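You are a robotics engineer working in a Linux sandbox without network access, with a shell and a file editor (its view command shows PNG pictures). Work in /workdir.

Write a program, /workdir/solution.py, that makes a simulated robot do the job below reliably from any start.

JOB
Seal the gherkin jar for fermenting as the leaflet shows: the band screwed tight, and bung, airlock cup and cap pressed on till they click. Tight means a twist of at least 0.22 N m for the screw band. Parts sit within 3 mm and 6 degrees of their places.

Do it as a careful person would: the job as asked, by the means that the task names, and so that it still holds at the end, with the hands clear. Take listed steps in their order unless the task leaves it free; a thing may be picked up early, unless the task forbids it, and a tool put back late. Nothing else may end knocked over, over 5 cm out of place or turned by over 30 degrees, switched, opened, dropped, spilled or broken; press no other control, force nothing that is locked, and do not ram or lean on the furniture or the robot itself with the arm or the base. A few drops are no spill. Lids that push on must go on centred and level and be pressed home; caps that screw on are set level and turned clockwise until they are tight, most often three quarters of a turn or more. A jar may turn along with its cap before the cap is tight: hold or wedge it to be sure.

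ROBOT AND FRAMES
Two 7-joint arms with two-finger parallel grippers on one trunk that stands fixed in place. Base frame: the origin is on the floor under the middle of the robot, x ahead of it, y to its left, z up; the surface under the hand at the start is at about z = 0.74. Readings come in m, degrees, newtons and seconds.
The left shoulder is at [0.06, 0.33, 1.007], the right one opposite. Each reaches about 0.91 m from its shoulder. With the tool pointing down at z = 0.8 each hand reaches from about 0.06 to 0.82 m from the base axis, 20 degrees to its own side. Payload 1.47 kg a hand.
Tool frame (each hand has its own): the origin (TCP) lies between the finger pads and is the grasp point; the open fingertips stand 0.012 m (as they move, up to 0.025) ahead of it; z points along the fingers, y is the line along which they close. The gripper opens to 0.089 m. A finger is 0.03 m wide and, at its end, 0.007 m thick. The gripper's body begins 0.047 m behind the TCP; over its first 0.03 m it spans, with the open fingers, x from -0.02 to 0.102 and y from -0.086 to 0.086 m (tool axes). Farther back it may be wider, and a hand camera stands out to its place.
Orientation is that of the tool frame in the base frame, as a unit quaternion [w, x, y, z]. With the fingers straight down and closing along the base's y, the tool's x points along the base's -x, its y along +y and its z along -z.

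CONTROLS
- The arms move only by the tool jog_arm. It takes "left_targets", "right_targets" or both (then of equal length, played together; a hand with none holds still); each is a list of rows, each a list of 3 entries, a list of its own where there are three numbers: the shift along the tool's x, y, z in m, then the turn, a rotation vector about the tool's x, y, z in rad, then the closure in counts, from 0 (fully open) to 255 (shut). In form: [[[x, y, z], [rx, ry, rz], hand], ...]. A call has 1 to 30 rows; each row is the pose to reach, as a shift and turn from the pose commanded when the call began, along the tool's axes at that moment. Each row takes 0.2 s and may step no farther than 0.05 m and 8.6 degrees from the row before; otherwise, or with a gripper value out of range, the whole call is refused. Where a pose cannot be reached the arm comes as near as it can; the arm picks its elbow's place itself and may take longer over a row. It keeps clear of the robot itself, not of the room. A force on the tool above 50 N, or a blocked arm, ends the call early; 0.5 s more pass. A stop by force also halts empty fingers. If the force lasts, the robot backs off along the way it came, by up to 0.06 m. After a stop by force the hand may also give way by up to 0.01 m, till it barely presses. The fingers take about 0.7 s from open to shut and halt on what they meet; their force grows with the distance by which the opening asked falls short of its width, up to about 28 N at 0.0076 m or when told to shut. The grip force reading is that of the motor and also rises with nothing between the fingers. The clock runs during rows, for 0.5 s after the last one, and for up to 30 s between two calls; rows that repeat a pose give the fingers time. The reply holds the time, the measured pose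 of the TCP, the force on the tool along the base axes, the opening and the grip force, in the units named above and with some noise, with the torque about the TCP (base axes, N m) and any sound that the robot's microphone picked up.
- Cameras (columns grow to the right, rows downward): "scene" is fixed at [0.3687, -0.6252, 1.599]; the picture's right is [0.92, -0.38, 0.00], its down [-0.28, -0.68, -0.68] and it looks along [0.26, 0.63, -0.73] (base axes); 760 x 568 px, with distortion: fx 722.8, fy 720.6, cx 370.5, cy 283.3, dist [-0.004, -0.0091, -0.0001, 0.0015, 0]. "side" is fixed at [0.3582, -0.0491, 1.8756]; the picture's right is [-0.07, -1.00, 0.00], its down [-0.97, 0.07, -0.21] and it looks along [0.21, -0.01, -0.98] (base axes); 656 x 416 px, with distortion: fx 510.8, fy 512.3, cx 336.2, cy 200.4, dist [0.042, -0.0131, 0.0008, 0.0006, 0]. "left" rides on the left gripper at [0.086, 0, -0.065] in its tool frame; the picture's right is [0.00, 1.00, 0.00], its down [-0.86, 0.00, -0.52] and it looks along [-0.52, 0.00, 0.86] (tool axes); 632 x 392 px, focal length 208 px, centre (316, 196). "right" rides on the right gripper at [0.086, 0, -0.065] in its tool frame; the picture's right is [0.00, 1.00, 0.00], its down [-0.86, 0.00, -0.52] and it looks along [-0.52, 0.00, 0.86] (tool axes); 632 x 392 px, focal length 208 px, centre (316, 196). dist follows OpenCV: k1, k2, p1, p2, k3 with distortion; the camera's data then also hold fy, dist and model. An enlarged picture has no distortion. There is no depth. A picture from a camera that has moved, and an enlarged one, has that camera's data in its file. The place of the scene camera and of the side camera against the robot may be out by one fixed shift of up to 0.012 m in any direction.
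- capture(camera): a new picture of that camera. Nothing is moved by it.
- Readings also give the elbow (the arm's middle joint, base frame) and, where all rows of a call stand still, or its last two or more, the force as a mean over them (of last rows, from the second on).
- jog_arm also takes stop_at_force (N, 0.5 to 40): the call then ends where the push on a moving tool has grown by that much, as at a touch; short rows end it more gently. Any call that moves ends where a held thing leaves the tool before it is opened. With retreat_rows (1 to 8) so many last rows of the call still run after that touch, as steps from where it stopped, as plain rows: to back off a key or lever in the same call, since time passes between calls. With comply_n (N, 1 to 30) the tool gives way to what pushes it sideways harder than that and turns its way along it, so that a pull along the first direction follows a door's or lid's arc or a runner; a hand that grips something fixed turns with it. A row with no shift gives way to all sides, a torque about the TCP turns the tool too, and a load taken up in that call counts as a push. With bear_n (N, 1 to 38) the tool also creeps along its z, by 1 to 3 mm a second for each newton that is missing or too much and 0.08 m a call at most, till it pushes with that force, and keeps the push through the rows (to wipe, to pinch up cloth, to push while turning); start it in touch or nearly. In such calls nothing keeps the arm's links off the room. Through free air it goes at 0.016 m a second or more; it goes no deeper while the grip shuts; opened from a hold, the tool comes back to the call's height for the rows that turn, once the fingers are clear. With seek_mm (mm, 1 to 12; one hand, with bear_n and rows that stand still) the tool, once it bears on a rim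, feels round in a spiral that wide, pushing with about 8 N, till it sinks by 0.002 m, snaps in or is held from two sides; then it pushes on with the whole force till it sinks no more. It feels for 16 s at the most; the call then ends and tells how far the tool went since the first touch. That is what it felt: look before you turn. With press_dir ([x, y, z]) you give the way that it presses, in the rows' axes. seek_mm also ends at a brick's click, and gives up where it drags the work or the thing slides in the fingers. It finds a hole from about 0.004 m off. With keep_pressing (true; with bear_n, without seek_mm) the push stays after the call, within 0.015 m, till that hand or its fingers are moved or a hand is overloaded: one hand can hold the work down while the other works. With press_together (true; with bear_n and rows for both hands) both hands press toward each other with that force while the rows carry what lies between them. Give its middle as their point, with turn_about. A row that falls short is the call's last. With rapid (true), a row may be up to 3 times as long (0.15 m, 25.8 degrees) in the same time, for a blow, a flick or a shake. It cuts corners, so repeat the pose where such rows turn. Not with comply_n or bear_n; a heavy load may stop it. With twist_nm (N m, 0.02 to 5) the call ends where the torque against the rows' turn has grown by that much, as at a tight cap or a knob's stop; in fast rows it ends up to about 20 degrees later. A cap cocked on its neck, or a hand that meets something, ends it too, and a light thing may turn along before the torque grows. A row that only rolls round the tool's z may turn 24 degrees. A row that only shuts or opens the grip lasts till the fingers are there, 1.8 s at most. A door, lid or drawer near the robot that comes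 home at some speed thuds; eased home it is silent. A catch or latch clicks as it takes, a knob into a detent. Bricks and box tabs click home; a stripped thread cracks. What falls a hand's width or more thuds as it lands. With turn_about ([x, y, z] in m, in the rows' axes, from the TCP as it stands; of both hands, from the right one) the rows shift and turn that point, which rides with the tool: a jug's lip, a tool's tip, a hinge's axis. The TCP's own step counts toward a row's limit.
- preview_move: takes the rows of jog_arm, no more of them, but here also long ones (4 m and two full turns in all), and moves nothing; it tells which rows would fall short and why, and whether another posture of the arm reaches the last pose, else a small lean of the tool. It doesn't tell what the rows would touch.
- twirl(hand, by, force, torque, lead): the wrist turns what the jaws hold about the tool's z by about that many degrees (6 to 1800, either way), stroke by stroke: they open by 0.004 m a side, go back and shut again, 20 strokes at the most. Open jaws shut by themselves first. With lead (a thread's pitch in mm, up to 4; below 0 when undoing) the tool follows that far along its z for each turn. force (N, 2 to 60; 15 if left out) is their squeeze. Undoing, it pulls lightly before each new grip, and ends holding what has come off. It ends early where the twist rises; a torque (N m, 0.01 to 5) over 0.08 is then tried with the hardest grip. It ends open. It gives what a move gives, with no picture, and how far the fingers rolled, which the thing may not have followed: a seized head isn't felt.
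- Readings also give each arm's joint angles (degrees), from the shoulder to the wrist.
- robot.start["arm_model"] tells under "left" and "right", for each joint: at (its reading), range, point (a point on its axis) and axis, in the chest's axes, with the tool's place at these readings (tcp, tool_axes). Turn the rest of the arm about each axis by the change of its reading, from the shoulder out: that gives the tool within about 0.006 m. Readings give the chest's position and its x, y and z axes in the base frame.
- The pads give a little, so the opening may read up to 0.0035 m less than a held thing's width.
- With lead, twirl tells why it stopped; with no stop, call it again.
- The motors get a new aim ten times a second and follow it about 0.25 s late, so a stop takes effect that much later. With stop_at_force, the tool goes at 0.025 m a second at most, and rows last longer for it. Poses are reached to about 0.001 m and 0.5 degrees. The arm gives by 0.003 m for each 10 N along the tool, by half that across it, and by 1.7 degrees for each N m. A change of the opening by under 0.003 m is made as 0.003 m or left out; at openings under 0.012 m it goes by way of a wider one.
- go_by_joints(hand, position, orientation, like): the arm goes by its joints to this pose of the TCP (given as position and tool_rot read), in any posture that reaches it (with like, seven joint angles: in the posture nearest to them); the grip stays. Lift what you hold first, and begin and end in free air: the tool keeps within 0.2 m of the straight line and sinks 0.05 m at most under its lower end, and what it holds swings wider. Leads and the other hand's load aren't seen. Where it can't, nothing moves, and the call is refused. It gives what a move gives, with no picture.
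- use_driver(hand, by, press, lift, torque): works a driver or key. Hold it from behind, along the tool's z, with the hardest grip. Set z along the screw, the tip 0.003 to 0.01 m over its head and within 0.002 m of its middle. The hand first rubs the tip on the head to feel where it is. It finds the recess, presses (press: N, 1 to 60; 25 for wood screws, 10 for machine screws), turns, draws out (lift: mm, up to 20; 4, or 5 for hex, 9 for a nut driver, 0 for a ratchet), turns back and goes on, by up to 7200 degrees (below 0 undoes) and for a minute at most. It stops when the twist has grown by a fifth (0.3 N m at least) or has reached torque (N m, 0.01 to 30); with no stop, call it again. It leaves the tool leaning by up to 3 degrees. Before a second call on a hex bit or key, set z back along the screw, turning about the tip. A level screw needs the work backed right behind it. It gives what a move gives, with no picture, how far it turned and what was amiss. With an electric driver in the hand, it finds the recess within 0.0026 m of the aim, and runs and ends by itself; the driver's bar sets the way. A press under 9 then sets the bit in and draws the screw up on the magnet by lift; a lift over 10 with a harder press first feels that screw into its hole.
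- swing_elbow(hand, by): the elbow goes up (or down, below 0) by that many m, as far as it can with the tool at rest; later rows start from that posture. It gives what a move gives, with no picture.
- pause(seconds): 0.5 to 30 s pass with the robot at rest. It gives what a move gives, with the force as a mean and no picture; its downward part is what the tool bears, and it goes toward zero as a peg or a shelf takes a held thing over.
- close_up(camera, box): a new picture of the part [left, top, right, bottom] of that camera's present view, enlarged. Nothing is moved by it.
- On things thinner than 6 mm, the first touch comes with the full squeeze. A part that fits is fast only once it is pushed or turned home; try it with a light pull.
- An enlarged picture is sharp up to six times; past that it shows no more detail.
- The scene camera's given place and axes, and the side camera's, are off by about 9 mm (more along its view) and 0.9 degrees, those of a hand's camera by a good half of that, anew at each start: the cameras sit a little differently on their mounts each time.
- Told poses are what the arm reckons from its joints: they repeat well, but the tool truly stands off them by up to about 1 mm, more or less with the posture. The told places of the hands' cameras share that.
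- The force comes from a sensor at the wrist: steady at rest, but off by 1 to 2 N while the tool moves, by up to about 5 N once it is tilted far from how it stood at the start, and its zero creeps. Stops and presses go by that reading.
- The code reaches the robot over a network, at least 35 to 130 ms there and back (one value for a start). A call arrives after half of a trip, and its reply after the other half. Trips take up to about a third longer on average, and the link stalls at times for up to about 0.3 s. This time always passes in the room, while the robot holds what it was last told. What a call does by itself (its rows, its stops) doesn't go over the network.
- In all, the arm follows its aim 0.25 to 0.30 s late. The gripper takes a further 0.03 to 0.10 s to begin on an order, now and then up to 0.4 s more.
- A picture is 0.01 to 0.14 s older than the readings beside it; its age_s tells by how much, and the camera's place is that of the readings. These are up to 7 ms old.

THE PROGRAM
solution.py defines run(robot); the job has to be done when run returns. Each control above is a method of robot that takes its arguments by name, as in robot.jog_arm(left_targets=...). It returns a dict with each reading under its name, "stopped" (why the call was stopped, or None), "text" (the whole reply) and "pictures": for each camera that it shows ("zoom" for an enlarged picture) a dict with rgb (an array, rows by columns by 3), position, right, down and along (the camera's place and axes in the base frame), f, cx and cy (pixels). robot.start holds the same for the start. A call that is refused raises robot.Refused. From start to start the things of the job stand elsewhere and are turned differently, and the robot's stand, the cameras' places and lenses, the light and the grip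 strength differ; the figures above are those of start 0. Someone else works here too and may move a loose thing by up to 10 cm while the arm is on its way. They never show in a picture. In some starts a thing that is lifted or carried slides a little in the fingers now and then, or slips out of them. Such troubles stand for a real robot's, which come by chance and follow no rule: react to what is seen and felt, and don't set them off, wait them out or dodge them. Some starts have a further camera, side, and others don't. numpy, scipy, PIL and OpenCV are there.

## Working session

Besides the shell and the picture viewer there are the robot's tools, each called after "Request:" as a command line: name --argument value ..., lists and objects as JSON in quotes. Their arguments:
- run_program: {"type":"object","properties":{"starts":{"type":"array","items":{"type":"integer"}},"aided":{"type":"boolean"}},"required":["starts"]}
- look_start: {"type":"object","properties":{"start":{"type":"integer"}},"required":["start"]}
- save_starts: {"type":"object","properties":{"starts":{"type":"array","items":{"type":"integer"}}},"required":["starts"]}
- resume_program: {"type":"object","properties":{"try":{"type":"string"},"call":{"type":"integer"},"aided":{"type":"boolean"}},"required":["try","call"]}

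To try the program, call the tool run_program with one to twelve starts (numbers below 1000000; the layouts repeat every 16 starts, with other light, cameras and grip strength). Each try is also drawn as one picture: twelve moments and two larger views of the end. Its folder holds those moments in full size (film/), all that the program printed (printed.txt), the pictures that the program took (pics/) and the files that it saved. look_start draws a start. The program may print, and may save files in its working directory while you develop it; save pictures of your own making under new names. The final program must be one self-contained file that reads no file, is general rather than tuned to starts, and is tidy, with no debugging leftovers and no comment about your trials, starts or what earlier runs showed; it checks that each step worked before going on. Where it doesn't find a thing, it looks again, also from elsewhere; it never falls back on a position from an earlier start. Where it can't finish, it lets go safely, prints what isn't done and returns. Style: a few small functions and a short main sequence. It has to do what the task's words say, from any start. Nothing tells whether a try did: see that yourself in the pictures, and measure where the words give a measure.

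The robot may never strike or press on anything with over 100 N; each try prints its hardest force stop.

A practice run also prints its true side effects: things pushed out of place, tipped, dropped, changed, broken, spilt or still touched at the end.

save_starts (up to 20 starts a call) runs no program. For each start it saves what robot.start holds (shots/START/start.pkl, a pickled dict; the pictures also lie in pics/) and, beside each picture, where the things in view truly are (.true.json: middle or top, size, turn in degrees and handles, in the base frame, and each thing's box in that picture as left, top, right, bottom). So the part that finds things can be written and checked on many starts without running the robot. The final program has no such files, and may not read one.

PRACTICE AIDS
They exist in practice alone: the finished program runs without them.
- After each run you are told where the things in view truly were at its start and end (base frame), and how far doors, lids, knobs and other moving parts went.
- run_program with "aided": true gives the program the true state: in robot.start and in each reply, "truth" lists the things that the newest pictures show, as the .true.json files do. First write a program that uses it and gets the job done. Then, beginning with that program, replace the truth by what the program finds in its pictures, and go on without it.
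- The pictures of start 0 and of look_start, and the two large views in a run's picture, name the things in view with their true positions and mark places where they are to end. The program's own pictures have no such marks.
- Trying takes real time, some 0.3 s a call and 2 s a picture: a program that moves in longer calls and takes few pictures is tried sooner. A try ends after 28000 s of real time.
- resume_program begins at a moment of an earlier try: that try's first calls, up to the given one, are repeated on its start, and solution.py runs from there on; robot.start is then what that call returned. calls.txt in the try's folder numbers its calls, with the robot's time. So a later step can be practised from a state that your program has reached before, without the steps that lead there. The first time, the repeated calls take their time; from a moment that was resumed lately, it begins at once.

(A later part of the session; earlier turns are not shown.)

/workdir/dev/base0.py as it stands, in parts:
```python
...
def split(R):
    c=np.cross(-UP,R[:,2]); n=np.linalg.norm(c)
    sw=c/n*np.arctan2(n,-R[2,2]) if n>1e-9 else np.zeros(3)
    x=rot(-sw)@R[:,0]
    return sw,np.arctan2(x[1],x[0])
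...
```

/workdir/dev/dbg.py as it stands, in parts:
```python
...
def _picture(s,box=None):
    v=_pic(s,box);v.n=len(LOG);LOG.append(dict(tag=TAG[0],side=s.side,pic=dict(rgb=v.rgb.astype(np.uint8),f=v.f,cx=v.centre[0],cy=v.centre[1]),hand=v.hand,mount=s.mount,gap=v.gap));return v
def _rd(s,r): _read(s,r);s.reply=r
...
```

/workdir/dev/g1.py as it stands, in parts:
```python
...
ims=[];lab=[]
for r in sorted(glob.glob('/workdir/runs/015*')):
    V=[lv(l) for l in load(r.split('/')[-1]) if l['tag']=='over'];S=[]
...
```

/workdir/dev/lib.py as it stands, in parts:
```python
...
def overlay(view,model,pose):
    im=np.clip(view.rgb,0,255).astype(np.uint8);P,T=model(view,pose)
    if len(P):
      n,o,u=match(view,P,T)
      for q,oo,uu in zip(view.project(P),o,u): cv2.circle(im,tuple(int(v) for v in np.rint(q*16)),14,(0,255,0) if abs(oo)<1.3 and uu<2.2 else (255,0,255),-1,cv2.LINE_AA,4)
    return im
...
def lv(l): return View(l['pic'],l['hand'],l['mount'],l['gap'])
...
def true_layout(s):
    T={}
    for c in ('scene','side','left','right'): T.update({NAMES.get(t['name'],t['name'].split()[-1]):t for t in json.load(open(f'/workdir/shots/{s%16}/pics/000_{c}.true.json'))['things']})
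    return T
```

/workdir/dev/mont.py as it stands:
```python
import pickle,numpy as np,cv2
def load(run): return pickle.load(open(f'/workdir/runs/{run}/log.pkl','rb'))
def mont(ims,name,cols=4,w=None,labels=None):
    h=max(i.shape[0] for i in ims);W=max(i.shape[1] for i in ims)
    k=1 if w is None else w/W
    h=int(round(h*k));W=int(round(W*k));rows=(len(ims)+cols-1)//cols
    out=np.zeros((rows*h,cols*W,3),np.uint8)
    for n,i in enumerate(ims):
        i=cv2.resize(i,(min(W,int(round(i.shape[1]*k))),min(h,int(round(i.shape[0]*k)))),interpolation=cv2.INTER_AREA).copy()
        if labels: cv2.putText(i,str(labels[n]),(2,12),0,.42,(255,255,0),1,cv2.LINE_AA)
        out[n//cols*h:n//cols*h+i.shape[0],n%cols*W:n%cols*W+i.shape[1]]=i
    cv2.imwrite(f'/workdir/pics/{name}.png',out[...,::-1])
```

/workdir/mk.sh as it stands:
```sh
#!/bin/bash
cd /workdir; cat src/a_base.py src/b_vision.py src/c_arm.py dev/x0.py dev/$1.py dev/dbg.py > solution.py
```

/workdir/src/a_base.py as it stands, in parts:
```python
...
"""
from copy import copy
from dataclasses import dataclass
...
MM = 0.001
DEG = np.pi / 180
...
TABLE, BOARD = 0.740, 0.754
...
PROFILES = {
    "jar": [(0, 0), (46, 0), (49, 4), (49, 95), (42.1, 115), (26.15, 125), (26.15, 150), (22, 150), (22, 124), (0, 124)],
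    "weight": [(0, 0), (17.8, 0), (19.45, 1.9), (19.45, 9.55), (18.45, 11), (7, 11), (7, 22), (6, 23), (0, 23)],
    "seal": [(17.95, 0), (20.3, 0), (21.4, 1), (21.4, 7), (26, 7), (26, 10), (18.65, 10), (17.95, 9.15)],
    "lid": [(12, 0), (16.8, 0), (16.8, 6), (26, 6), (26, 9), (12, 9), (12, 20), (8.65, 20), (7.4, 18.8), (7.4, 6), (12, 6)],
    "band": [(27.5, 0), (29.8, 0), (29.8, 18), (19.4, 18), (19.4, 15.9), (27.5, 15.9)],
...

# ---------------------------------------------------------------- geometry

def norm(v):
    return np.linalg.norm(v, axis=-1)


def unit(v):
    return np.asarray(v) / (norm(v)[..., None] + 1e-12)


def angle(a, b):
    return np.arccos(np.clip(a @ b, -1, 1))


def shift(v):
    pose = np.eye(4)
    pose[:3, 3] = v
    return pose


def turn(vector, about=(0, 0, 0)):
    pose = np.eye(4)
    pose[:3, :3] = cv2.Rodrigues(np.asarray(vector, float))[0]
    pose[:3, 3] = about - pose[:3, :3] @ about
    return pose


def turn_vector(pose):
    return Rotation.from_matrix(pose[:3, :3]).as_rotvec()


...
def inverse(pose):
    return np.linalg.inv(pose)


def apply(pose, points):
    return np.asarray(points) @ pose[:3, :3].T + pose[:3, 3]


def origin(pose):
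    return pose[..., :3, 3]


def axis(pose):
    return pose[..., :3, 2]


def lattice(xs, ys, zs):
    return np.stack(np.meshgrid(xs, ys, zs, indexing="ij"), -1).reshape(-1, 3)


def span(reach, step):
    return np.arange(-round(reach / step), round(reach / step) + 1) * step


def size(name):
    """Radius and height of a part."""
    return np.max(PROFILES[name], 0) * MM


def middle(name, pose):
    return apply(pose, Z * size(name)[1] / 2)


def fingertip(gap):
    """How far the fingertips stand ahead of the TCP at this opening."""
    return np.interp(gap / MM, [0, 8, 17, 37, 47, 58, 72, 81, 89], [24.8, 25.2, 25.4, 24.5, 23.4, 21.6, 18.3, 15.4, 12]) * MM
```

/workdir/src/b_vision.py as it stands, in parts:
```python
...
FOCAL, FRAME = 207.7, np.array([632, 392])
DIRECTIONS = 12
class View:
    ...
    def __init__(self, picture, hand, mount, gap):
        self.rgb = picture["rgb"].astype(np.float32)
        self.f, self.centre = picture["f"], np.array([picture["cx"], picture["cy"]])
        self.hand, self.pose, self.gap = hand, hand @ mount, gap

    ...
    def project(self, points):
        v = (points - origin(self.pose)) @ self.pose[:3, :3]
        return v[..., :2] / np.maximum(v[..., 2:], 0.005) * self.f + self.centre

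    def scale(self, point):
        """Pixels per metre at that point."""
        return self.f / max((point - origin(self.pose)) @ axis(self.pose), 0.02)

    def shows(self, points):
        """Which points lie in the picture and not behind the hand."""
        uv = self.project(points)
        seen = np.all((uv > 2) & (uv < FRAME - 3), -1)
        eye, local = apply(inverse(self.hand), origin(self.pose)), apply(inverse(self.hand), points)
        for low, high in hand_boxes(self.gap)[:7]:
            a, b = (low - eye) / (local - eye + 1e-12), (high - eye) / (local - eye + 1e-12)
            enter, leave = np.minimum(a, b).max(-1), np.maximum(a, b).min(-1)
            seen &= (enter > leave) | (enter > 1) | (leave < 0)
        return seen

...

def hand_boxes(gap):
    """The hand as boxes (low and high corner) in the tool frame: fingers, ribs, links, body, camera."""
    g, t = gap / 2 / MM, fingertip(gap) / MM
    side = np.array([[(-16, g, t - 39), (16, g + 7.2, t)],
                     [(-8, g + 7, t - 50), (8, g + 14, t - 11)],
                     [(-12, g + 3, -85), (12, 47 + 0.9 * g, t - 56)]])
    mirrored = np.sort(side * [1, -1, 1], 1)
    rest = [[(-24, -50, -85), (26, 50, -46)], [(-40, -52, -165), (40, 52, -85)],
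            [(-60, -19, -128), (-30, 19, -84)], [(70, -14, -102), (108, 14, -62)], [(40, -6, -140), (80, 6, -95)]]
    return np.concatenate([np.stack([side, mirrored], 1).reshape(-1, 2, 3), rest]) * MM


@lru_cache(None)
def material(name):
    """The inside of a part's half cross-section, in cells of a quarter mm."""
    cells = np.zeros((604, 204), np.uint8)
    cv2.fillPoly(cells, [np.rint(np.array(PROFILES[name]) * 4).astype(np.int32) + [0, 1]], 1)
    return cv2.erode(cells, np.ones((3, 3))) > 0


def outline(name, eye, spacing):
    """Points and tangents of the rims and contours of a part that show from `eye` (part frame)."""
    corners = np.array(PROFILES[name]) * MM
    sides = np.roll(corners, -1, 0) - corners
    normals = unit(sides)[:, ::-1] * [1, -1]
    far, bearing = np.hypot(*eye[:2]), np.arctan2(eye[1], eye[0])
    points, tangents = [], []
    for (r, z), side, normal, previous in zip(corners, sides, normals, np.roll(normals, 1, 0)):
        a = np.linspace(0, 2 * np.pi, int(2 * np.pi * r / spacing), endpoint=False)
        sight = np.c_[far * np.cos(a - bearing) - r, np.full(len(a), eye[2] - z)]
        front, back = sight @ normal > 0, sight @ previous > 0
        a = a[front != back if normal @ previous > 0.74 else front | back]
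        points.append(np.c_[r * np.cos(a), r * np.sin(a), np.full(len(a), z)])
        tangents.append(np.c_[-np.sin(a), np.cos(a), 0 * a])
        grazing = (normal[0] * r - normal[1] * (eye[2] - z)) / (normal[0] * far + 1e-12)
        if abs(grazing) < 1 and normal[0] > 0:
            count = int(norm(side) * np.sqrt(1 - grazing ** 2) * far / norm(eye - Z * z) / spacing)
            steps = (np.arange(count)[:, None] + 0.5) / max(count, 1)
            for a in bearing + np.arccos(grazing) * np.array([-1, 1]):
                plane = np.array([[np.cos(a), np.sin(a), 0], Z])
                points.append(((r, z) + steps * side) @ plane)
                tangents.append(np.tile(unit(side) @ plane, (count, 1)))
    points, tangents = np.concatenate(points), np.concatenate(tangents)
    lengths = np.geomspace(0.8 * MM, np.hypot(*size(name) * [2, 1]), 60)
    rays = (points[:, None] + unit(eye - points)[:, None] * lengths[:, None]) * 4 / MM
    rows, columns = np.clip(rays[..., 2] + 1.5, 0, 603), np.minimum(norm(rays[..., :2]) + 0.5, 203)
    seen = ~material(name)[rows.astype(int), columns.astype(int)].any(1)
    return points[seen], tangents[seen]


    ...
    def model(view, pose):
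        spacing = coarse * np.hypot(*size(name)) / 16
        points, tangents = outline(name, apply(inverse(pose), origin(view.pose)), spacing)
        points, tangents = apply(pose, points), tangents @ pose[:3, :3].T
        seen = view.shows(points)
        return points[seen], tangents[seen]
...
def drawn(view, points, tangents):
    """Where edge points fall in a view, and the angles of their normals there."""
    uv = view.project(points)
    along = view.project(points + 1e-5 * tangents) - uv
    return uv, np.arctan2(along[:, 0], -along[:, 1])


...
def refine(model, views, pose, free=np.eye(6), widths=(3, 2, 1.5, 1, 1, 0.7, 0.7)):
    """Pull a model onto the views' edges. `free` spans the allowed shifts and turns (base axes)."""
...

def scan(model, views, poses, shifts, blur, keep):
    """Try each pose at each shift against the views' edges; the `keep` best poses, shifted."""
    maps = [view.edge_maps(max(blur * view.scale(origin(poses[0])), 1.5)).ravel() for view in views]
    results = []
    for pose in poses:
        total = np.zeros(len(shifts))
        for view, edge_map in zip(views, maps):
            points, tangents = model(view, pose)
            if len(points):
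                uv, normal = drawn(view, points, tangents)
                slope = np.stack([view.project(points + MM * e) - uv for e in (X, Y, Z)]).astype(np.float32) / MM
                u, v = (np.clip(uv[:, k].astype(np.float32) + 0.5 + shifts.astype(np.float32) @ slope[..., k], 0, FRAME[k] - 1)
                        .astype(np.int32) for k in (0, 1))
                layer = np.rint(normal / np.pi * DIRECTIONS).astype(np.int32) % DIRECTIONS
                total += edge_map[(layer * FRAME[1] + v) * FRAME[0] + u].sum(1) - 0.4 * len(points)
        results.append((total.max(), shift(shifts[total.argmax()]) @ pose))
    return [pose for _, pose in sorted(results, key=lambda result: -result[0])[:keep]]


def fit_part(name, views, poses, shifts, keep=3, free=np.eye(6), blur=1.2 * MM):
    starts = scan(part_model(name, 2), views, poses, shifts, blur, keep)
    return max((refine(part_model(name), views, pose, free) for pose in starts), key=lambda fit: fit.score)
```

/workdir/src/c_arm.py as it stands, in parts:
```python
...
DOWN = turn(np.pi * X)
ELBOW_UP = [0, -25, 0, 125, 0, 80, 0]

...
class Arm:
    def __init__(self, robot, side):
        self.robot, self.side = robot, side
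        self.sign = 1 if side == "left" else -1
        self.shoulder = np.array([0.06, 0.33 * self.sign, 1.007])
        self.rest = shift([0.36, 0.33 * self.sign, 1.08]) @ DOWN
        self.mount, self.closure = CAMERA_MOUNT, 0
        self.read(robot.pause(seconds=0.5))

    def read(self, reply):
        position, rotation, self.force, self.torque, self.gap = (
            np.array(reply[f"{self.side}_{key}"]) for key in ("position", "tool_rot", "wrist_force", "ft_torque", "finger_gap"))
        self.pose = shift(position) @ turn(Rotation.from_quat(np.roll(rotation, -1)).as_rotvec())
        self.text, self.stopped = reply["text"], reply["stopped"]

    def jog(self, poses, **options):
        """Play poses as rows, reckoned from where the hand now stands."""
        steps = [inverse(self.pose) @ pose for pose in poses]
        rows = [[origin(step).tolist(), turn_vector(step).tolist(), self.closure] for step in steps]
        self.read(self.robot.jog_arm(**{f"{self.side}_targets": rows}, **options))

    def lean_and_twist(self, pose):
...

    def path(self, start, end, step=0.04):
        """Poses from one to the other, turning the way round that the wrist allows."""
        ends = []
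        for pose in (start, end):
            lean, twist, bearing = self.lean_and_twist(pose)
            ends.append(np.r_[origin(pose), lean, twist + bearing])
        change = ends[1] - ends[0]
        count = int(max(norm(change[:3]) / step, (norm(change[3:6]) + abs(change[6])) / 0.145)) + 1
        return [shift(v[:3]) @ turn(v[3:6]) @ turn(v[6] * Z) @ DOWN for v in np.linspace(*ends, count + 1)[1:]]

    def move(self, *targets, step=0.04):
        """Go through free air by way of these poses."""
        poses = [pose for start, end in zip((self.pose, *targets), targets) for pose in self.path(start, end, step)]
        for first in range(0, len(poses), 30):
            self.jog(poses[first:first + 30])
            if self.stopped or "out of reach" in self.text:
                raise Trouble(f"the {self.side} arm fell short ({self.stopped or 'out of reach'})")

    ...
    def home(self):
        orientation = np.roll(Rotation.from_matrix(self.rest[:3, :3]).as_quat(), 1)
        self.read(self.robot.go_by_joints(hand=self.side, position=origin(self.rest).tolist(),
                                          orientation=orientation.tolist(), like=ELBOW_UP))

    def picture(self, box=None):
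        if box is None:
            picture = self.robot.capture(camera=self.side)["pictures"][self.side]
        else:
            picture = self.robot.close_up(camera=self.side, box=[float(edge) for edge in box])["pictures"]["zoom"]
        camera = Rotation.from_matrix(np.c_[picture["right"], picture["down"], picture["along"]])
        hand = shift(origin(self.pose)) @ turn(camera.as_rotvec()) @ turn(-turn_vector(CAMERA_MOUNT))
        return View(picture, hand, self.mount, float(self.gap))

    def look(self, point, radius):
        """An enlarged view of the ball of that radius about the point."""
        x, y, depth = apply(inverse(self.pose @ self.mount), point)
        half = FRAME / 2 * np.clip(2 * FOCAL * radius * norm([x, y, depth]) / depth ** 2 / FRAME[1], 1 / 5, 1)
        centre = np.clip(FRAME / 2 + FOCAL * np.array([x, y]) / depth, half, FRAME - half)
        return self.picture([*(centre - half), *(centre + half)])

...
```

View /workdir/pics/m.png

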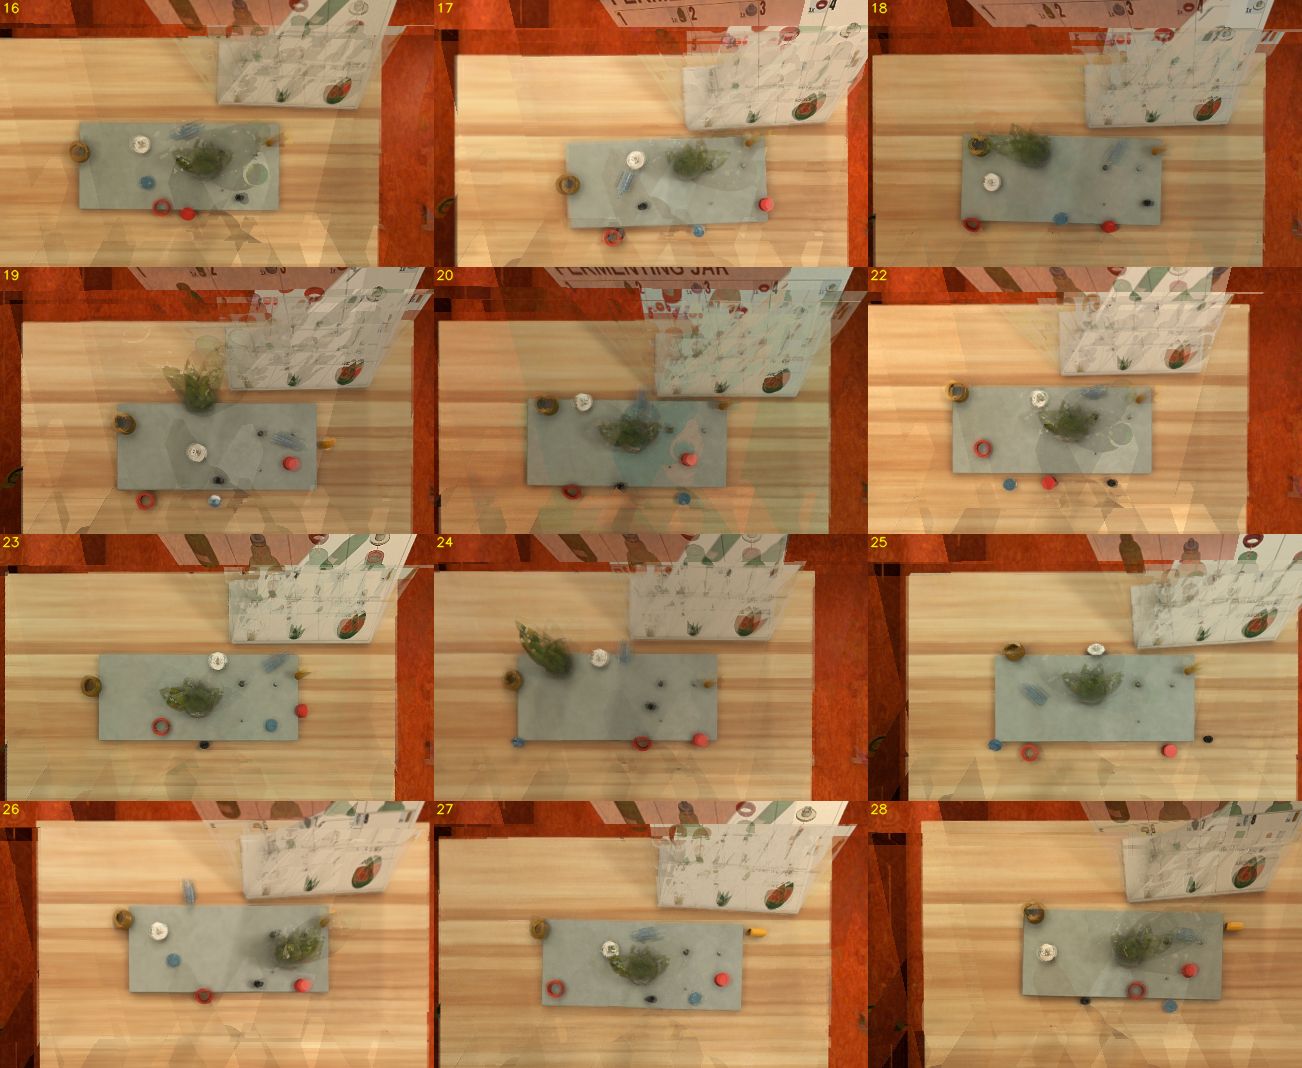

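View /workdir/pics/m2.png

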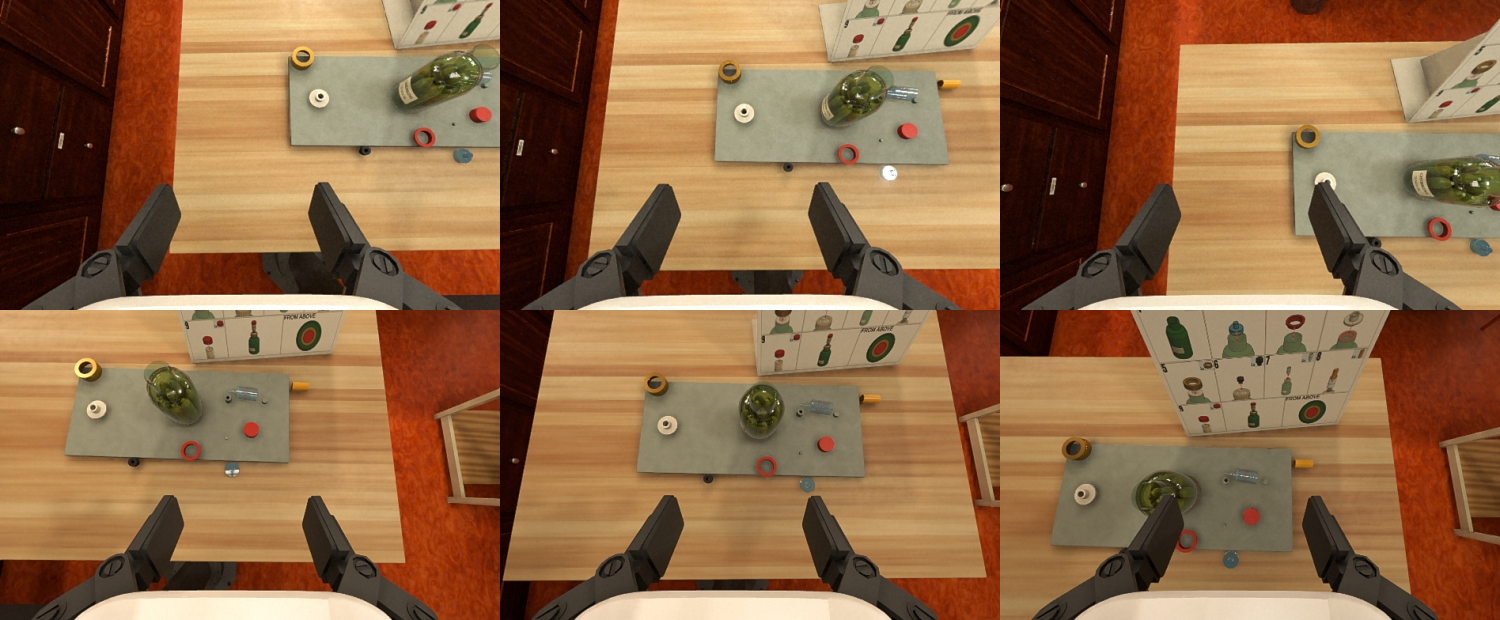

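```bash
cd /workdir && python - <<'E'
s=open('src/b_vision.py').read()
a=s.index('def scan(');b=s.index('def fit_part')
s=s[:a]+'''def scan(model, views, poses, shifts, blur, keep):
    """Try each pose at each shift against the views' edges; the `keep` best poses, shifted."""
    scores = np.zeros((len(poses), len(shifts)))
    for view in views:
        edge_maps = view.edge_maps(max(blur * view.scale(origin(poses[0])), 1.5)).ravel()
        moves = (shifts @ view.pose[:3, :3]).T.astype(np.float32)
        for pose, score in zip(poses, scores):
            points, tangents = model(view, pose)
            x, y, depth = apply(inverse(view.pose), points).T.astype(np.float32)[:, None].copy() + moves[..., None]
            u, v = (np.clip(k / depth * view.f + float(c + 0.5), 0, float(n - 1)).astype(np.int32)
                    for k, c, n in zip((x, y), view.centre, FRAME))
            layer = np.rint(drawn(view, points, tangents)[1] / np.pi * DIRECTIONS).astype(np.int32) % DIRECTIONS
            score += edge_maps[(layer * int(FRAME[1]) + v) * int(FRAME[0]) + u].sum(1) - 0.4 * len(points)
    return [shift(shifts[scores[k].argmax()]) @ poses[k] for k in np.argsort(-scores.max(1))[:keep]]


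def sheet_model(length, width):
    """The model of a rectangle that lies about the origin in the x-y plane."""
    corners = np.array([[1, 1, 0], [-1, 1, 0], [-1, -1, 0], [1, -1, 0]]) * [length / 2, width / 2, 0]
    sides = np.roll(corners, -1, 0) - corners
    points = (corners + sides * np.linspace(0.02, 0.98, 20)[:, None, None]).reshape(-1, 3)
    return lambda view, pose: (apply(pose, points), np.tile(unit(sides), (20, 1)) @ pose[:3, :3].T)


'''+s[b:]
open('src/b_vision.py','w').write(s)
E
cat > dev/g2.py <<'E'
from lib import *
FLAT=np.eye(6)[[0,1,5]];ims=[];out={};pg=[]
for r in sorted(glob.glob('/workdir/runs/015*')):
    V=[lv(l) for l in load(r.split('/')[-1]) if l['tag']=='over'];t=time.time()
    m=sheet_model(.26,.6);s,=scan(m,V,[shift([.66,0,BOARD])@turn(a*Z) for a in span(12*DEG,2*DEG)],lattice(span(.16,.008),span(.25,.008),[0]),.006,1);b=refine(m,V,s,FLAT);b6=refine(m,V,b.pose)
    m2=sheet_model(.297,.42);s,=scan(m2,V,[shift([.9,-.35,.873])@turn(a*Z)@turn(-62*DEG*Y) for a in span(12*DEG,2*DEG)],lattice(span(.16,.01),span(.4,.01),[0]),.01,1);l=refine(m2,V,s,widths=(8,6,4,3,2,2,1,1))
    print(r[-2:],origin(b.pose),(turn_vector(b.pose)[2]/DEG).round(1),round(b.share,2),origin(b6.pose)[2].round(4),'|',origin(l.pose),(angle(axis(l.pose),Z)/DEG).round(1),(np.arctan2(-l.pose[0,1],l.pose[1,1])/DEG).round(1),round(l.share,2),round(time.time()-t,1));ims+=[overlay(V[k],m2,l.pose) for k in (2,5)]
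    out[int(r[-2:])]=(b.pose,l.pose)
    G=apply(b.pose,lattice(np.arange(.15,-.15,-.001),np.arange(0,-.32,-.001),[0.004])).reshape(300,-1,3);pg+=[cv2.remap(v.rgb,v.project(G).astype(np.float32),None,cv2.INTER_LINEAR) for v in V[3:]]
mont(ims[:5]+[np.median(pg,0).astype(np.uint8)],'m',3,500);pickle.dump(out,open('/workdir/dev/boards.pkl','wb'))
P=np.median(pg,0).mean(2);d=ndimage.gaussian_filter(P,3)-ndimage.gaussian_filter(P,10);d[:35]=0;d[-35:]=0;d[:,285:]=0
for i,j in zip(*np.nonzero((d==ndimage.minimum_filter(d,25))&(d<-3))): print(150-i,-j,d[i,j])
E
python -W ignore dev/g2.py
```

```text
16 [0.6526 0.1144 0.754 ] -0.4 0.71 0.7533 | [ 0.9086 -0.2162  0.8767] 60.2 -2.0 0.49 1.0
17 [ 0.6068 -0.0454  0.754 ] 2.0 0.57 0.7513 | [ 0.8486 -0.3169  0.8717] 61.0 3.8 0.41 1.0
18 [0.6134 0.0712 0.754 ] -1.5 0.69 0.7529 | [ 0.8495 -0.2177  0.8751] 61.2 1.6 0.47 1.0
19 [0.6129 0.0015 0.754 ] 0.1 0.7 0.7535 | [ 0.8625 -0.2519  0.872 ] 61.2 2.8 0.39 0.9
20 [0.6224 0.0733 0.754 ] -0.7 0.65 0.7535 | [ 0.8397 -0.2277  0.8781] 60.0 -0.1 0.54 0.9
22 [0.6628 0.0977 0.754 ] -0.2 0.72 0.7534 | [ 0.9084 -0.1364  0.8768] 59.9 1.1 0.5 0.8
23 [0.6623 0.0551 0.754 ] -0.1 0.7 0.7526 | [ 0.9024 -0.2524  0.8758] 60.0 0.2 0.48 0.9
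24 [0.6629 0.1018 0.754 ] -0.1 0.61 0.7534 | [ 0.9116 -0.1495  0.8755] 60.1 -0.5 0.41 0.9
25 [ 0.6601 -0.0301  0.754 ] 0.1 0.74 0.7537 | [ 0.9   -0.361  0.873] 59.7 4.4 0.42 0.9
26 [ 0.7086 -0.0354  0.754 ] -0.0 0.67 0.7543 | [ 0.9507 -0.2907  0.8724] 59.9 4.6 0.34 1.0
27 [0.6616 0.0269 0.754 ] -1.6 0.73 0.7534 | [ 0.9008 -0.2368  0.8748] 60.5 -3.7 0.43 0.9
28 [ 0.6925 -0.1132  0.754 ] -1.2 0.71 0.753 | [ 0.9454 -0.3326  0.8754] 59.3 5.8 0.38 0.9
115 -16 -4.3718185
109 -44 -3.3811111
99 -13 -4.06559
96 -231 -3.129097
82 -23 -4.2940598
77 -256 -4.056381
66 -274 -4.394371
50 -23 -4.9352036
37 0 -3.3329391
33 -130 -24.640915
32 -230 -13.890556
27 -32 -5.3732605
-1 -68 -3.4673462
-7 -19 -8.057106
-19 -44 -9.199211
-70 -270 -3.0601883
-72 -132 -8.663048
-110 -24 -4.627434
```

View /workdir/pics/m.png

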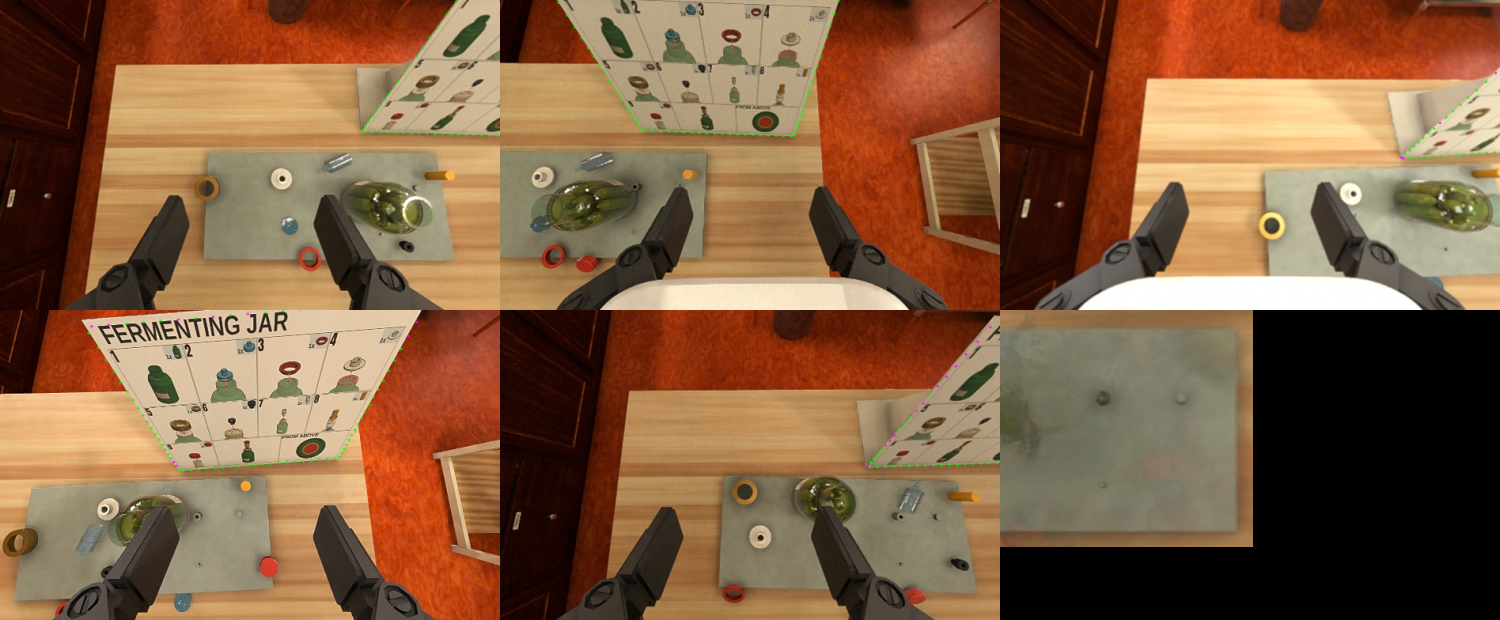

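```bash
cd /workdir && sed -i 's/np.array(\[picture\["cx"\], picture\["cy"\]\])$/np.array([picture["cx"], picture["cy"]]) - 0.5/' src/b_vision.py && sed -i 's/cx=v.centre\[0\],cy=v.centre\[1\]/cx=v.centre[0]+.5,cy=v.centre[1]+.5/' dev/dbg.py && cat > dev/g3.py <<'E'
from lib import *
B=pickle.load(open('/workdir/dev/boards.pkl','rb'))
def col(v,P): return cv2.remap(v.rgb,v.project(P)[None].astype(np.float32),None,cv2.INTER_LINEAR)[0][v.shows(P)]
def feat(c,ref):
    l=np.log(c/ref+.05)-np.log(1.05);return np.c_[l[:,0]-l[:,1],l[:,1]-l[:,2],l.mean(1)]
S={}
for r in sorted(glob.glob('/workdir/runs/015*')):
    s=int(r[-2:]);T=true_layout(s)
    for v in [lv(l) for l in load(r.split('/')[-1]) if l['tag']=='over']:
        ref=np.median(col(v,apply(B[s][0],lattice(span(.12,.01),span(.29,.01),[0]))),0);S.setdefault('ref',[]).append(ref)
        for k,P in (('board',apply(B[s][0],lattice(span(.12,.04),span(.28,.04),[0]))),('table',apply(B[s][0],lattice([-.17,-.2,-.23],span(.28,.04),[-.014])))): S.setdefault(k,[]).extend(feat(col(v,P),ref))
        for k,rr in dict(jar=.02,weight=.012,seal=.022,lid=.018,band=.025,bung=.006,cup=.008,bell=.003,cap=.01).items():
            a=np.arange(0,6.28,.3);P=np.array(T[k]['centre'])+np.c_[rr*np.cos(a)+.002,rr*np.sin(a),0*a+(.004 if k in('seal','band') else 0)];c=col(v,P)
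            if len(c)>15: S.setdefault(k,[]).append(np.median(feat(c,ref),0))
for k,v in S.items(): print(k,*[np.percentile(np.array(v)[:,j],[10,25,50,75,90]).round(2) for j in range(3)])
E
python -W ignore dev/g3.py
```

```text
ref [116.2  130.99 143.52 156.71 170.55] [116.08 121.87 140.42 152.68 165.42] [ 92.28  99.8  116.08 127.15 139.31]
board [-0.02 -0.01 -0.    0.    0.02] [-0.02 -0.01  0.    0.02  0.18] [-0.51 -0.08  0.    0.04  0.07]
table [0.17 0.19 0.21 0.22 0.24] [0.18 0.2  0.23 0.25 0.27] [-0.1  -0.03  0.02  0.07  0.11]
jar [-0.02 -0.01 -0.    0.01  0.02] [0.41 0.46 0.52 0.58 0.67] [-1.09 -1.02 -0.94 -0.85 -0.78]
weight [-0.3  -0.29 -0.25 -0.13 -0.04] [-0.21 -0.2  -0.17 -0.15 -0.09] [-0.48 -0.4  -0.33 -0.27  0.08]
seal [0.81 0.89 0.95 1.   1.03] [0.15 0.19 0.22 0.27 0.31] [-0.71 -0.64 -0.54 -0.49 -0.46]
lid [0.01 0.04 0.05 0.05 0.06] [-0.03 -0.02 -0.02 -0.01  0.01] [0.19 0.32 0.37 0.4  0.44]
band [0.13 0.27 0.3  0.33 0.34] [0.41 0.56 0.68 0.73 0.79] [-0.73 -0.57 -0.44 -0.23  0.14]
bung [0.04 0.05 0.06 0.08 0.11] [-0.03 -0.01  0.    0.04  0.08] [-1.66 -1.51 -1.25 -1.1  -1.03]
cup [-0.12 -0.11 -0.09 -0.07 -0.04] [-0.15 -0.14 -0.13 -0.12 -0.05] [-0.28 -0.22 -0.17 -0.1  -0.04]
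bell [0.32 0.34 0.39 0.4  0.42] [0.8  1.07 1.22 1.29 1.4 ] [-0.78 -0.73 -0.67 -0.23 -0.02]
cap [0.59 0.75 0.98 1.12 1.27] [-0.03  0.    0.05  0.12  0.2 ] [-0.72 -0.52 -0.37 -0.16  0.01]
```

```bash
cd /workdir && python - <<'E'
s=open('src/b_vision.py').read()
a=s.index('def hand_boxes(');b=s.index('def outline(')
s=s[:a]+s[b:]
s=s.replace('''    rays = (points[:, None] + unit(eye - points)[:, None] * lengths[:, None]) * 4 / MM
    rows, columns = np.clip(rays[..., 2] + 1.5, 0, 603), np.minimum(norm(rays[..., :2]) + 0.5, 203)
    seen = ~material(name)[rows.astype(int), columns.astype(int)].any(1)
''','''    seen = part_distance(name, points[:, None] + unit(eye - points)[:, None] * lengths[:, None]).min(1) > -0.3 * MM
''').replace("hand_boxes(self.gap)[:7]","hand_boxes(self.gap)[:9]")
open('src/b_vision.py','w').write(s)
s=open('src/a_base.py').read()
s=s.replace('''

# ---------------------------------------------------------------- geometry
''','''
# seat: height over the jar's foot once fitted. width, low, high: where the pads take it; aside: how far
# off its axis. squeeze: how much less the jaws are asked to open. drop: how far over its seat it may
# be let go. All in mm. lean: the most that the tool may lean while fitting it, in degrees.
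Kind = namedtuple("Kind", "seat width low high aside squeeze drop lean")
KINDS = {
    "jar": Kind(0, 52.3, 125, 150, 0, 12, 0, 0),
    "weight": Kind(124, 14, 15, 22, 0, 9, 0, 0),
    "seal": Kind(143, 15.5, 6, 10, 17.5, 7.5, 4, 0),
    "lid": Kind(147, 24, 9, 20, 0, 9, 0, 20),
    "band": Kind(140, 59.6, 4, 18, 0, 9, 0, 0),
    "bung": Kind(157, 23, 10, 20, 0, 7, 0, 30),
    "cup": Kind(161, 33.7, 30, 80, 0, 9, 0, 100),
    "bell": Kind(192, 22, 10, 45, 0, 9, 15, 45),
    "cap": Kind(232, 40.3, 0, 13, 0, 5, 0, 30),
}


# ---------------------------------------------------------------- geometry
''').replace("from copy import copy","from collections import namedtuple\nfrom copy import copy")
s=s.replace('''def apply(pose, points):
    return np.asarray(points) @ pose[:3, :3].T + pose[:3, 3]
''','''def apply(pose, points):
    return np.asarray(points) @ pose[:3, :3].T + pose[:3, 3]


def raised(pose, height):
    return shift(Z * height) @ pose
''')
s=s.replace('''def size(name):''','''# ---------------------------------------------------------------- shapes

def size(name):''')
s=s.rstrip()+'''


def hand_boxes(gap):
    """The hand as boxes (low and high corner) in the tool frame: fingers, ribs, knuckles, links, body, camera."""
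    g, t = gap / 2 / MM, fingertip(gap) / MM
    side = np.array([[(-15.5, g, t - 39), (15.5, g + 7.2, t)], [(-8, g + 7, t - 40), (8, g + 14, t - 11)],
                     [(-14, g + 3, t - 58), (14, g + 24, t - 39)], [(-14, g + 3, -85), (14, 47 + 0.9 * g, t - 56)]])
    mirrored = np.sort(side * [1, -1, 1], 1)
    rest = [[(-24, -50, -85), (26, 50, -46)], [(-40, -52, -165), (40, 52, -85)],
            [(-60, -19, -128), (-30, 19, -84)], [(70, -14, -102), (108, 14, -62)], [(40, -6, -140), (80, 6, -95)]]
    return np.concatenate([np.stack([side, mirrored], 1).reshape(-1, 2, 3), rest]) * MM


@lru_cache(None)
def hand_points(gap, coarse=1):
    """Points all over the hand (tool frame), and the room that each has to keep."""
    points, room = [], []
    for number, (low, high) in enumerate(hand_boxes(gap)):
        spacing, margin = (4 * MM, 0) if number < 4 else (11 * MM, 6 * MM)
        grid = lattice(*[np.linspace(a, b, int((b - a) / spacing / coarse) + 2) for a, b in zip(low, high)])
        points.extend(grid[((grid == low) | (grid == high)).any(1)])
        room.extend([margin] * (len(points) - len(room)))
    return np.array(points), np.array(room)


@lru_cache(None)
def distance_map(name):
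    """Signed distances to a part over its half cross-section, in cells of a quarter mm from 20 mm under it."""
    cells = np.zeros((760, 280), np.uint8)
    cv2.fillPoly(cells, [np.rint(np.add(PROFILES[name], [0, 20]) * 4).astype(np.int32)], 1)
    return (ndimage.distance_transform_edt(1 - cells) - ndimage.distance_transform_edt(cells)) * MM / 4


def part_distance(name, points):
    """How far points (part frame) are outside a part."""
    rows, columns = points[..., 2] * 4 / MM + 80.5, np.hypot(points[..., 0], points[..., 1]) * 4 / MM + 0.5
    row, column = np.clip(rows, 0, 759), np.minimum(columns, 279)
    return distance_map(name)[row.astype(int), column.astype(int)] + np.hypot(rows - row, columns - column) * MM / 4


def box_distance(points, low, high):
    beyond = np.maximum(np.subtract(low, points), points - high)
    return norm(np.maximum(beyond, 0)) + np.minimum(beyond.max(-1), 0)


'''
open('src/a_base.py','w').write(s)
s=open('src/c_arm.py').read()
s=s.replace("shift([0.36, 0.33 * self.sign, 1.08])","shift([0.35, 0.43 * self.sign, 1.08])")
s=s.replace('''    def path(self''','''    def wrist(self, pose):
        flange = origin(pose) - 0.247 * axis(pose)
        return flange - 0.076 * unit(np.cross(axis(pose), np.cross(flange - self.shoulder, axis(pose))))

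    def spans(self, pose):
        return norm(self.wrist(pose) - self.shoulder) < ARM_LENGTH

    def leaned(self, pose):
        """The pose, with the tool leaning outward as much as the arm needs to get there."""
        across = np.cross(unit((origin(pose) - self.shoulder) * [1, 1, 0]), Z)
        poses = [turn(lean * DEG * across, origin(pose)) @ pose for lean in range(0, 61, 3)]
        return next(filter(self.spans, poses), poses[-1])

    def path(self''')
s=s.replace('''    def move(self, *targets, step=0.04):
        """Go through free air by way of these poses."""
        poses = [pose for start, end in zip((self.pose, *targets), targets) for pose in self.path(start, end, step)]
''','''    def route(self, stops, step=0.04):
        return [pose for start, end in zip(stops, stops[1:]) for pose in self.path(start, end, step)]

    def can_move(self, *targets):
        poses = self.route([self.pose, *targets])
        stops = [k for k, pose in enumerate(poses) if any(np.allclose(pose, target, atol=1e-5) for target in targets)]
        chosen = np.union1d(stops, np.linspace(0, len(poses) - 1, 30 - len(stops)).astype(int))
        return "every row is in reach" in self.robot.preview_move(**self.rows([poses[k] for k in chosen]))["text"]

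    def move(self, *targets, step=0.04):
        """Go through free air by way of these poses."""
        poses = self.route([self.pose, *targets], step)
''')
s=s.replace('''    def jog(self, poses, **options):
        """Play poses as rows, reckoned from where the hand now stands."""
        steps = [inverse(self.pose) @ pose for pose in poses]
        rows = [[origin(step).tolist(), turn_vector(step).tolist(), self.closure] for step in steps]
        self.read(self.robot.jog_arm(**{f"{self.side}_targets": rows}, **options))
''','''    def rows(self, poses):
        """Poses as rows for this hand, reckoned from where it now stands."""
        steps = [inverse(self.pose) @ pose for pose in poses]
        return {f"{self.side}_targets": [[origin(step).tolist(), turn_vector(step).tolist(), self.closure] for step in steps]}

    def jog(self, poses, **options):
        self.read(self.robot.jog_arm(**self.rows(poses), **options))
''').replace("ELBOW_UP = ","ARM_LENGTH = 0.638  # the most that is asked from shoulder to wrist\nELBOW_UP = ")
open('src/c_arm.py','w').write(s)
E
cat > src/d_scene.py <<'E'
# ---------------------------------------------------------------- what is where

PEGS = [(0.035, -0.13, 0.016), (0.035, -0.23, 0.007), (-0.07, -0.13, 0.007)]  # their tops, from the board's middle
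SHIFTS, UPRIGHT = np.eye(6)[:3], np.eye(6)[[0, 1, 5]]

# Mean and spread of log(red / green), log(green / blue) and log(brightness), taking the board as grey.
COLOURS = {
    "jar": [(0, 0.52, -0.94), (0.08, 0.15, 0.3)],
    "weight": [(-0.25, -0.17, -0.33), (0.1, 0.08, 0.3)],
    "seal": [(0.95, 0.2, -0.5), (0.3, 0.18, 0.4)],
    "lid": [(0.05, -0.02, 0.37), (0.06, 0.06, 0.14)],
    "band": [(0.3, 0.68, -0.4), (0.12, 0.16, 0.45)],
    "bung": [(0.06, 0, -1.35), (0.1, 0.1, 0.35)],
    "cup": [(-0.09, -0.13, -0.17), (0.05, 0.05, 0.25)],
    "bell": [(0.38, 1.2, -0.5), (0.15, 0.25, 0.5)],
    "cap": [(0.98, 0.06, -0.37), (0.3, 0.18, 0.4)],
}


class Scene:
    """The arms, and the poses of the things as they were last seen."""

    def __init__(self, robot):
        self.arms = [Arm(robot, "right"), Arm(robot, "left")]
        self.board = self.leaflet = None
        self.poses, self.stack, self.overviews = {}, ["jar"], []

    def arms_for(self, point):
        return sorted(self.arms, key=lambda arm: norm(point - arm.shoulder))

    def seat(self, name):
        return self.poses["jar"] @ shift(Z * KINDS[name].seat * MM)

    def top(self):
        return BOARD + max(KINDS[name].seat * MM + size(name)[1] for name in self.stack)

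    def from_leaflet(self, points):
        return box_distance(apply(inverse(self.leaflet), points), (-0.155, -0.22, -0.3), (0.16, 0.22, 0.006))

    def from_things(self, points, but=None):
        """How far points are from the things that stand on the table and the board."""
        on_board = apply(inverse(self.board), points)
        pegs = [box_distance(on_board - peg, (-0.011, -0.011, -0.02), (0.011, 0.011, 0)) for peg in PEGS]
        parts = [part_distance(name, apply(inverse(self.seat(name)), points)) if name in self.stack
                 else part_distance(name, apply(inverse(pose), points)) - 3 * MM
                 for name, pose in self.poses.items() if name != but]
        return np.min([*pegs, *parts, self.from_leaflet(points)], 0)

    def from_all(self, points, but=None):
        board = box_distance(apply(inverse(self.board), points), (-0.133, -0.303, -1), (0.133, 0.303, 0))
        return np.min([self.from_things(points, but), board, points[..., 2] - TABLE], 0)

    def use(self, arm):
        """Make room for this arm."""
        for other in self.arms:
            if other is not arm:
                other.park()


def look_around(scene):
    """Take wide views of the table from both hands."""
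    scene.overviews = []
    for arm in scene.arms:
        scene.use(arm)
        for x, y in ((0.5, 0.1), (0.68, 0.28), (0.46, 0.32)):
            arm.move(shift([x, y * arm.sign, 1.07]) @ DOWN @ turn(40 * DEG * Y))
            scene.overviews.append(arm.picture())


def find_sheet(views, length, width, guess):
    model = sheet_model(length, width)
    poses = [turn(yaw * Z, origin(guess)) @ guess for yaw in span(20 * DEG, 2 * DEG)]
    start, = scan(model, views, poses, lattice(span(0.2, 0.008), span(0.5, 0.008), [0]), 0.008, 1)
    return refine(model, views, start, UPRIGHT, widths=(6, 4, 3, 2, 1.5, 1, 1)).pose


def colours_at(view, points):
    return cv2.remap(view.rgb, view.project(points).astype(np.float32), None, cv2.INTER_LINEAR)


def likely_places(scene, name):
    """Where the wide views show the colour of a part, the likeliest first."""
    xs, ys = span(0.33, 0.003), span(0.57, 0.003)
    grid = apply(scene.board, lattice(xs, ys, [0.06 if name == "jar" else 0.008])).reshape(len(xs), len(ys), 3)
    board = apply(scene.board, lattice(span(0.12, 0.01), span(0.29, 0.01), [0]))[None]
    mean, spread = COLOURS[name]
    likeness = np.zeros(grid.shape[:2])
    for view in scene.overviews:
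        grey = np.median(colours_at(view, board)[view.shows(board)], 0)
        tint = np.log((colours_at(view, grid) / grey + 0.05) / 1.05) @ [[1, 0, 1 / 3], [-1, 1, 1 / 3], [0, -1, 1 / 3]]
        likeness += np.exp(-norm((tint - mean) / spread) ** 2 / 2) * view.shows(grid)
    likeness = ndimage.gaussian_filter(likeness * (scene.from_leaflet(grid) > 0), 0.8 * size(name)[0] / 0.003)
    peaks = (likeness == ndimage.maximum_filter(likeness, 9)) & (likeness > 0.15 * likeness.max())
    taken = [middle(other, pose) for other, pose in scene.poses.items() if other != name]
    places = grid[peaks][np.argsort(-likeness[peaks])]
    return [place for place in places if all(norm((place - point)[:2]) > 0.025 for point in taken)][:4]


def view_pair(scene, name, point, bearings):
    """Two enlarged views of a place from above, from the first bearings that nothing stands in the way of."""
    arm = scene.arms_for(point)[0]
    scene.use(arm)
    out = point - arm.shoulder
    facing = shift([*point[:2], 1.06]) @ turn(np.arctan2(out[1], out[0]) * Z)
    tool = DOWN @ turn(40 * DEG * Y)
    poses = [arm.leaned(facing @ shift(apply(turn(bearing * DEG * Z), -0.15 * X)) @ tool) for bearing in bearings]
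    poses.sort(key=lambda pose: not arm.spans(pose) or scene.from_things(
        np.linspace(point, origin(pose @ arm.mount), 40)[4:], name).min() < size(name)[0])
    views = []
    for pose in poses[:2]:
        arm.move(pose)
        views.append(arm.look(point, extent(name) + 0.02))
    return views


def ways_to_lie(name, point):
    """Poses of a part with its middle at a point, for all directions of its axis."""
    poses = []
    for tilt in np.arange(0, 21, 5) * DEG if name == "jar" else np.arange(0, 181, 15) * DEG:
        for bearing in np.linspace(0, 2 * np.pi, int(np.sin(tilt) * max(24, extent(name) / 1.4 / MM)) + 1, endpoint=False):
            poses.append(shift(point) @ turn(bearing * Z) @ turn(tilt * Y) @ shift(-Z * size(name)[1] / 2))
    return poses


def inspect(scene, name, point, bearings):
    views = view_pair(scene, name, point, bearings)
    shifts = lattice(span(0.018, 0.003), span(0.018, 0.003), span(0.018, 0.003))
    return fit_part(name, views, ways_to_lie(name, point), shifts, keep=8, blur=1.5 * MM)


E
python - <<'E'
s=open('/workdir/src/a_base.py').read()
s=s.replace('''def middle(''','''def extent(name):
    """Radius of the ball that holds a part."""
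    return np.hypot(*size(name) * [1, 0.5])


def middle(''');open('/workdir/src/a_base.py','w').write(s)
s=open('/workdir/src/c_arm.py').read()
s=s.replace('''    def picture(''','''    def park(self):
        if norm(origin(self.pose) - origin(self.rest)) > 0.01:
            self.move(self.rest)
            self.home()

    def picture(''');open('/workdir/src/c_arm.py','w').write(s)
s=open('/workdir/src/d_scene.py').read().replace("[0.06 if name","[0.07 if name");open('/workdir/src/d_scene.py','w').write(s)
E
cat >> dev/lib.py <<'E'
class FakeRobot:
    def pause(s,**k): return {**{f'{a}_{b}':v for a,y in (('left',.43),('right',-.43)) for b,v in dict(position=[.35,y,1.08],tool_rot=[0,1,0,0],wrist_force=[0,0,0],ft_torque=[0,0,0],finger_gap=.089).items()},'text':'','stopped':None}
    def preview_move(s,**k): return {'text':'every row is in reach'}
E
cat > dev/g4.py <<'E'
from lib import *
for r in sorted(glob.glob('/workdir/runs/015*')):
    s=int(r[-2:]);T=true_layout(s);S=Scene(FakeRobot());S.overviews=[lv(l) for l in load(r.split('/')[-1]) if l['tag']=='over'];t=time.time()
    S.board=find_sheet(S.overviews,.26,.6,shift([.66,0,BOARD]));S.leaflet=find_sheet(S.overviews,.297,.42,shift([.9,-.2,.874])@turn(-60*DEG*Y));o=[]
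    for k in KINDS:
        P=likely_places(S,k);d=[norm((p-T[k]['centre'])[:2])*1e3 for p in P];i=int(np.argmin(d));o.append(f'{k} {i}/{len(P)}:{d[i]:.0f}')
    print(s,origin(S.board)[:2],*o,round(time.time()-t,1))
E
python dev/g4.py
```

```text
16 [0.6515 0.1132] jar 0/1:4 weight 0/2:1 seal 0/4:4 lid 0/4:1 band 0/4:5 bung 0/3:2 cup 0/2:18 bell 0/2:6 cap 1/2:6 5.8
17 [ 0.6059 -0.0464] jar 0/1:3 weight 0/2:4 seal 2/4:7 lid 1/4:3 band 0/4:4 bung 0/2:2 cup 0/2:17 bell 0/3:5 cap 0/3:1 6.2
18 [0.6124 0.0701] jar 0/1:3 weight 0/2:3 seal 0/4:5 lid 0/4:4 band 0/4:5 bung 0/2:4 cup 0/1:5 bell 0/3:5 cap 0/4:9 5.8
19 [0.6121 0.0004] jar 0/1:10 weight 1/2:4 seal 0/4:11 lid 1/4:3 band 0/4:3 bung 0/3:1 cup 0/1:12 bell 0/2:4 cap 0/2:2 5.5
20 [0.6215 0.0721] jar 0/1:3 weight 0/2:7 seal 0/4:5 lid 1/4:1 band 0/4:4 bung 0/2:4 cup 0/1:6 bell 0/2:8 cap 0/2:1 5.7
22 [0.6617 0.0969] jar 0/1:4 weight 0/2:12 seal 1/4:2 lid 1/4:5 band 0/4:7 bung 0/4:1 cup 0/2:18 bell 0/2:7 cap 0/2:4 5.8
23 [0.6612 0.0542] jar 0/1:5 weight 0/2:2 seal 1/4:4 lid 1/3:1 band 0/4:6 bung 0/4:3 cup 0/2:12 bell 0/2:8 cap 0/2:2 5.8
24 [0.662  0.1007] jar 0/1:17 weight 1/2:9 seal 1/4:3 lid 0/4:0 band 0/4:3 bung 0/1:2 cup 0/1:5 bell 0/2:4 cap 0/2:1 5.7
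25 [ 0.6589 -0.0309] jar 0/1:1 weight 0/2:11 seal 0/4:13 lid 2/4:4 band 0/4:9 bung 0/3:5 cup 0/2:5 bell 0/3:10 cap 0/2:2 5.8
26 [ 0.7078 -0.0364] jar 0/1:9 weight 0/1:1 seal 0/4:4 lid 0/4:2 band 0/4:8 bung 0/3:2 cup 0/2:4 bell 0/2:6 cap 0/2:2 5.7
27 [0.6612 0.0257] jar 0/1:3 weight 0/2:2 seal 0/4:3 lid 1/4:9 band 0/4:7 bung 0/1:2 cup 0/2:17 bell 0/2:8 cap 0/2:4 5.7
28 [ 0.6913 -0.1144] jar 0/1:8 weight 0/2:9 seal 0/4:4 lid 0/4:5 band 0/4:7 bung 0/4:5 cup 0/2:21 bell 0/2:7 cap 0/2:5 6.2
```

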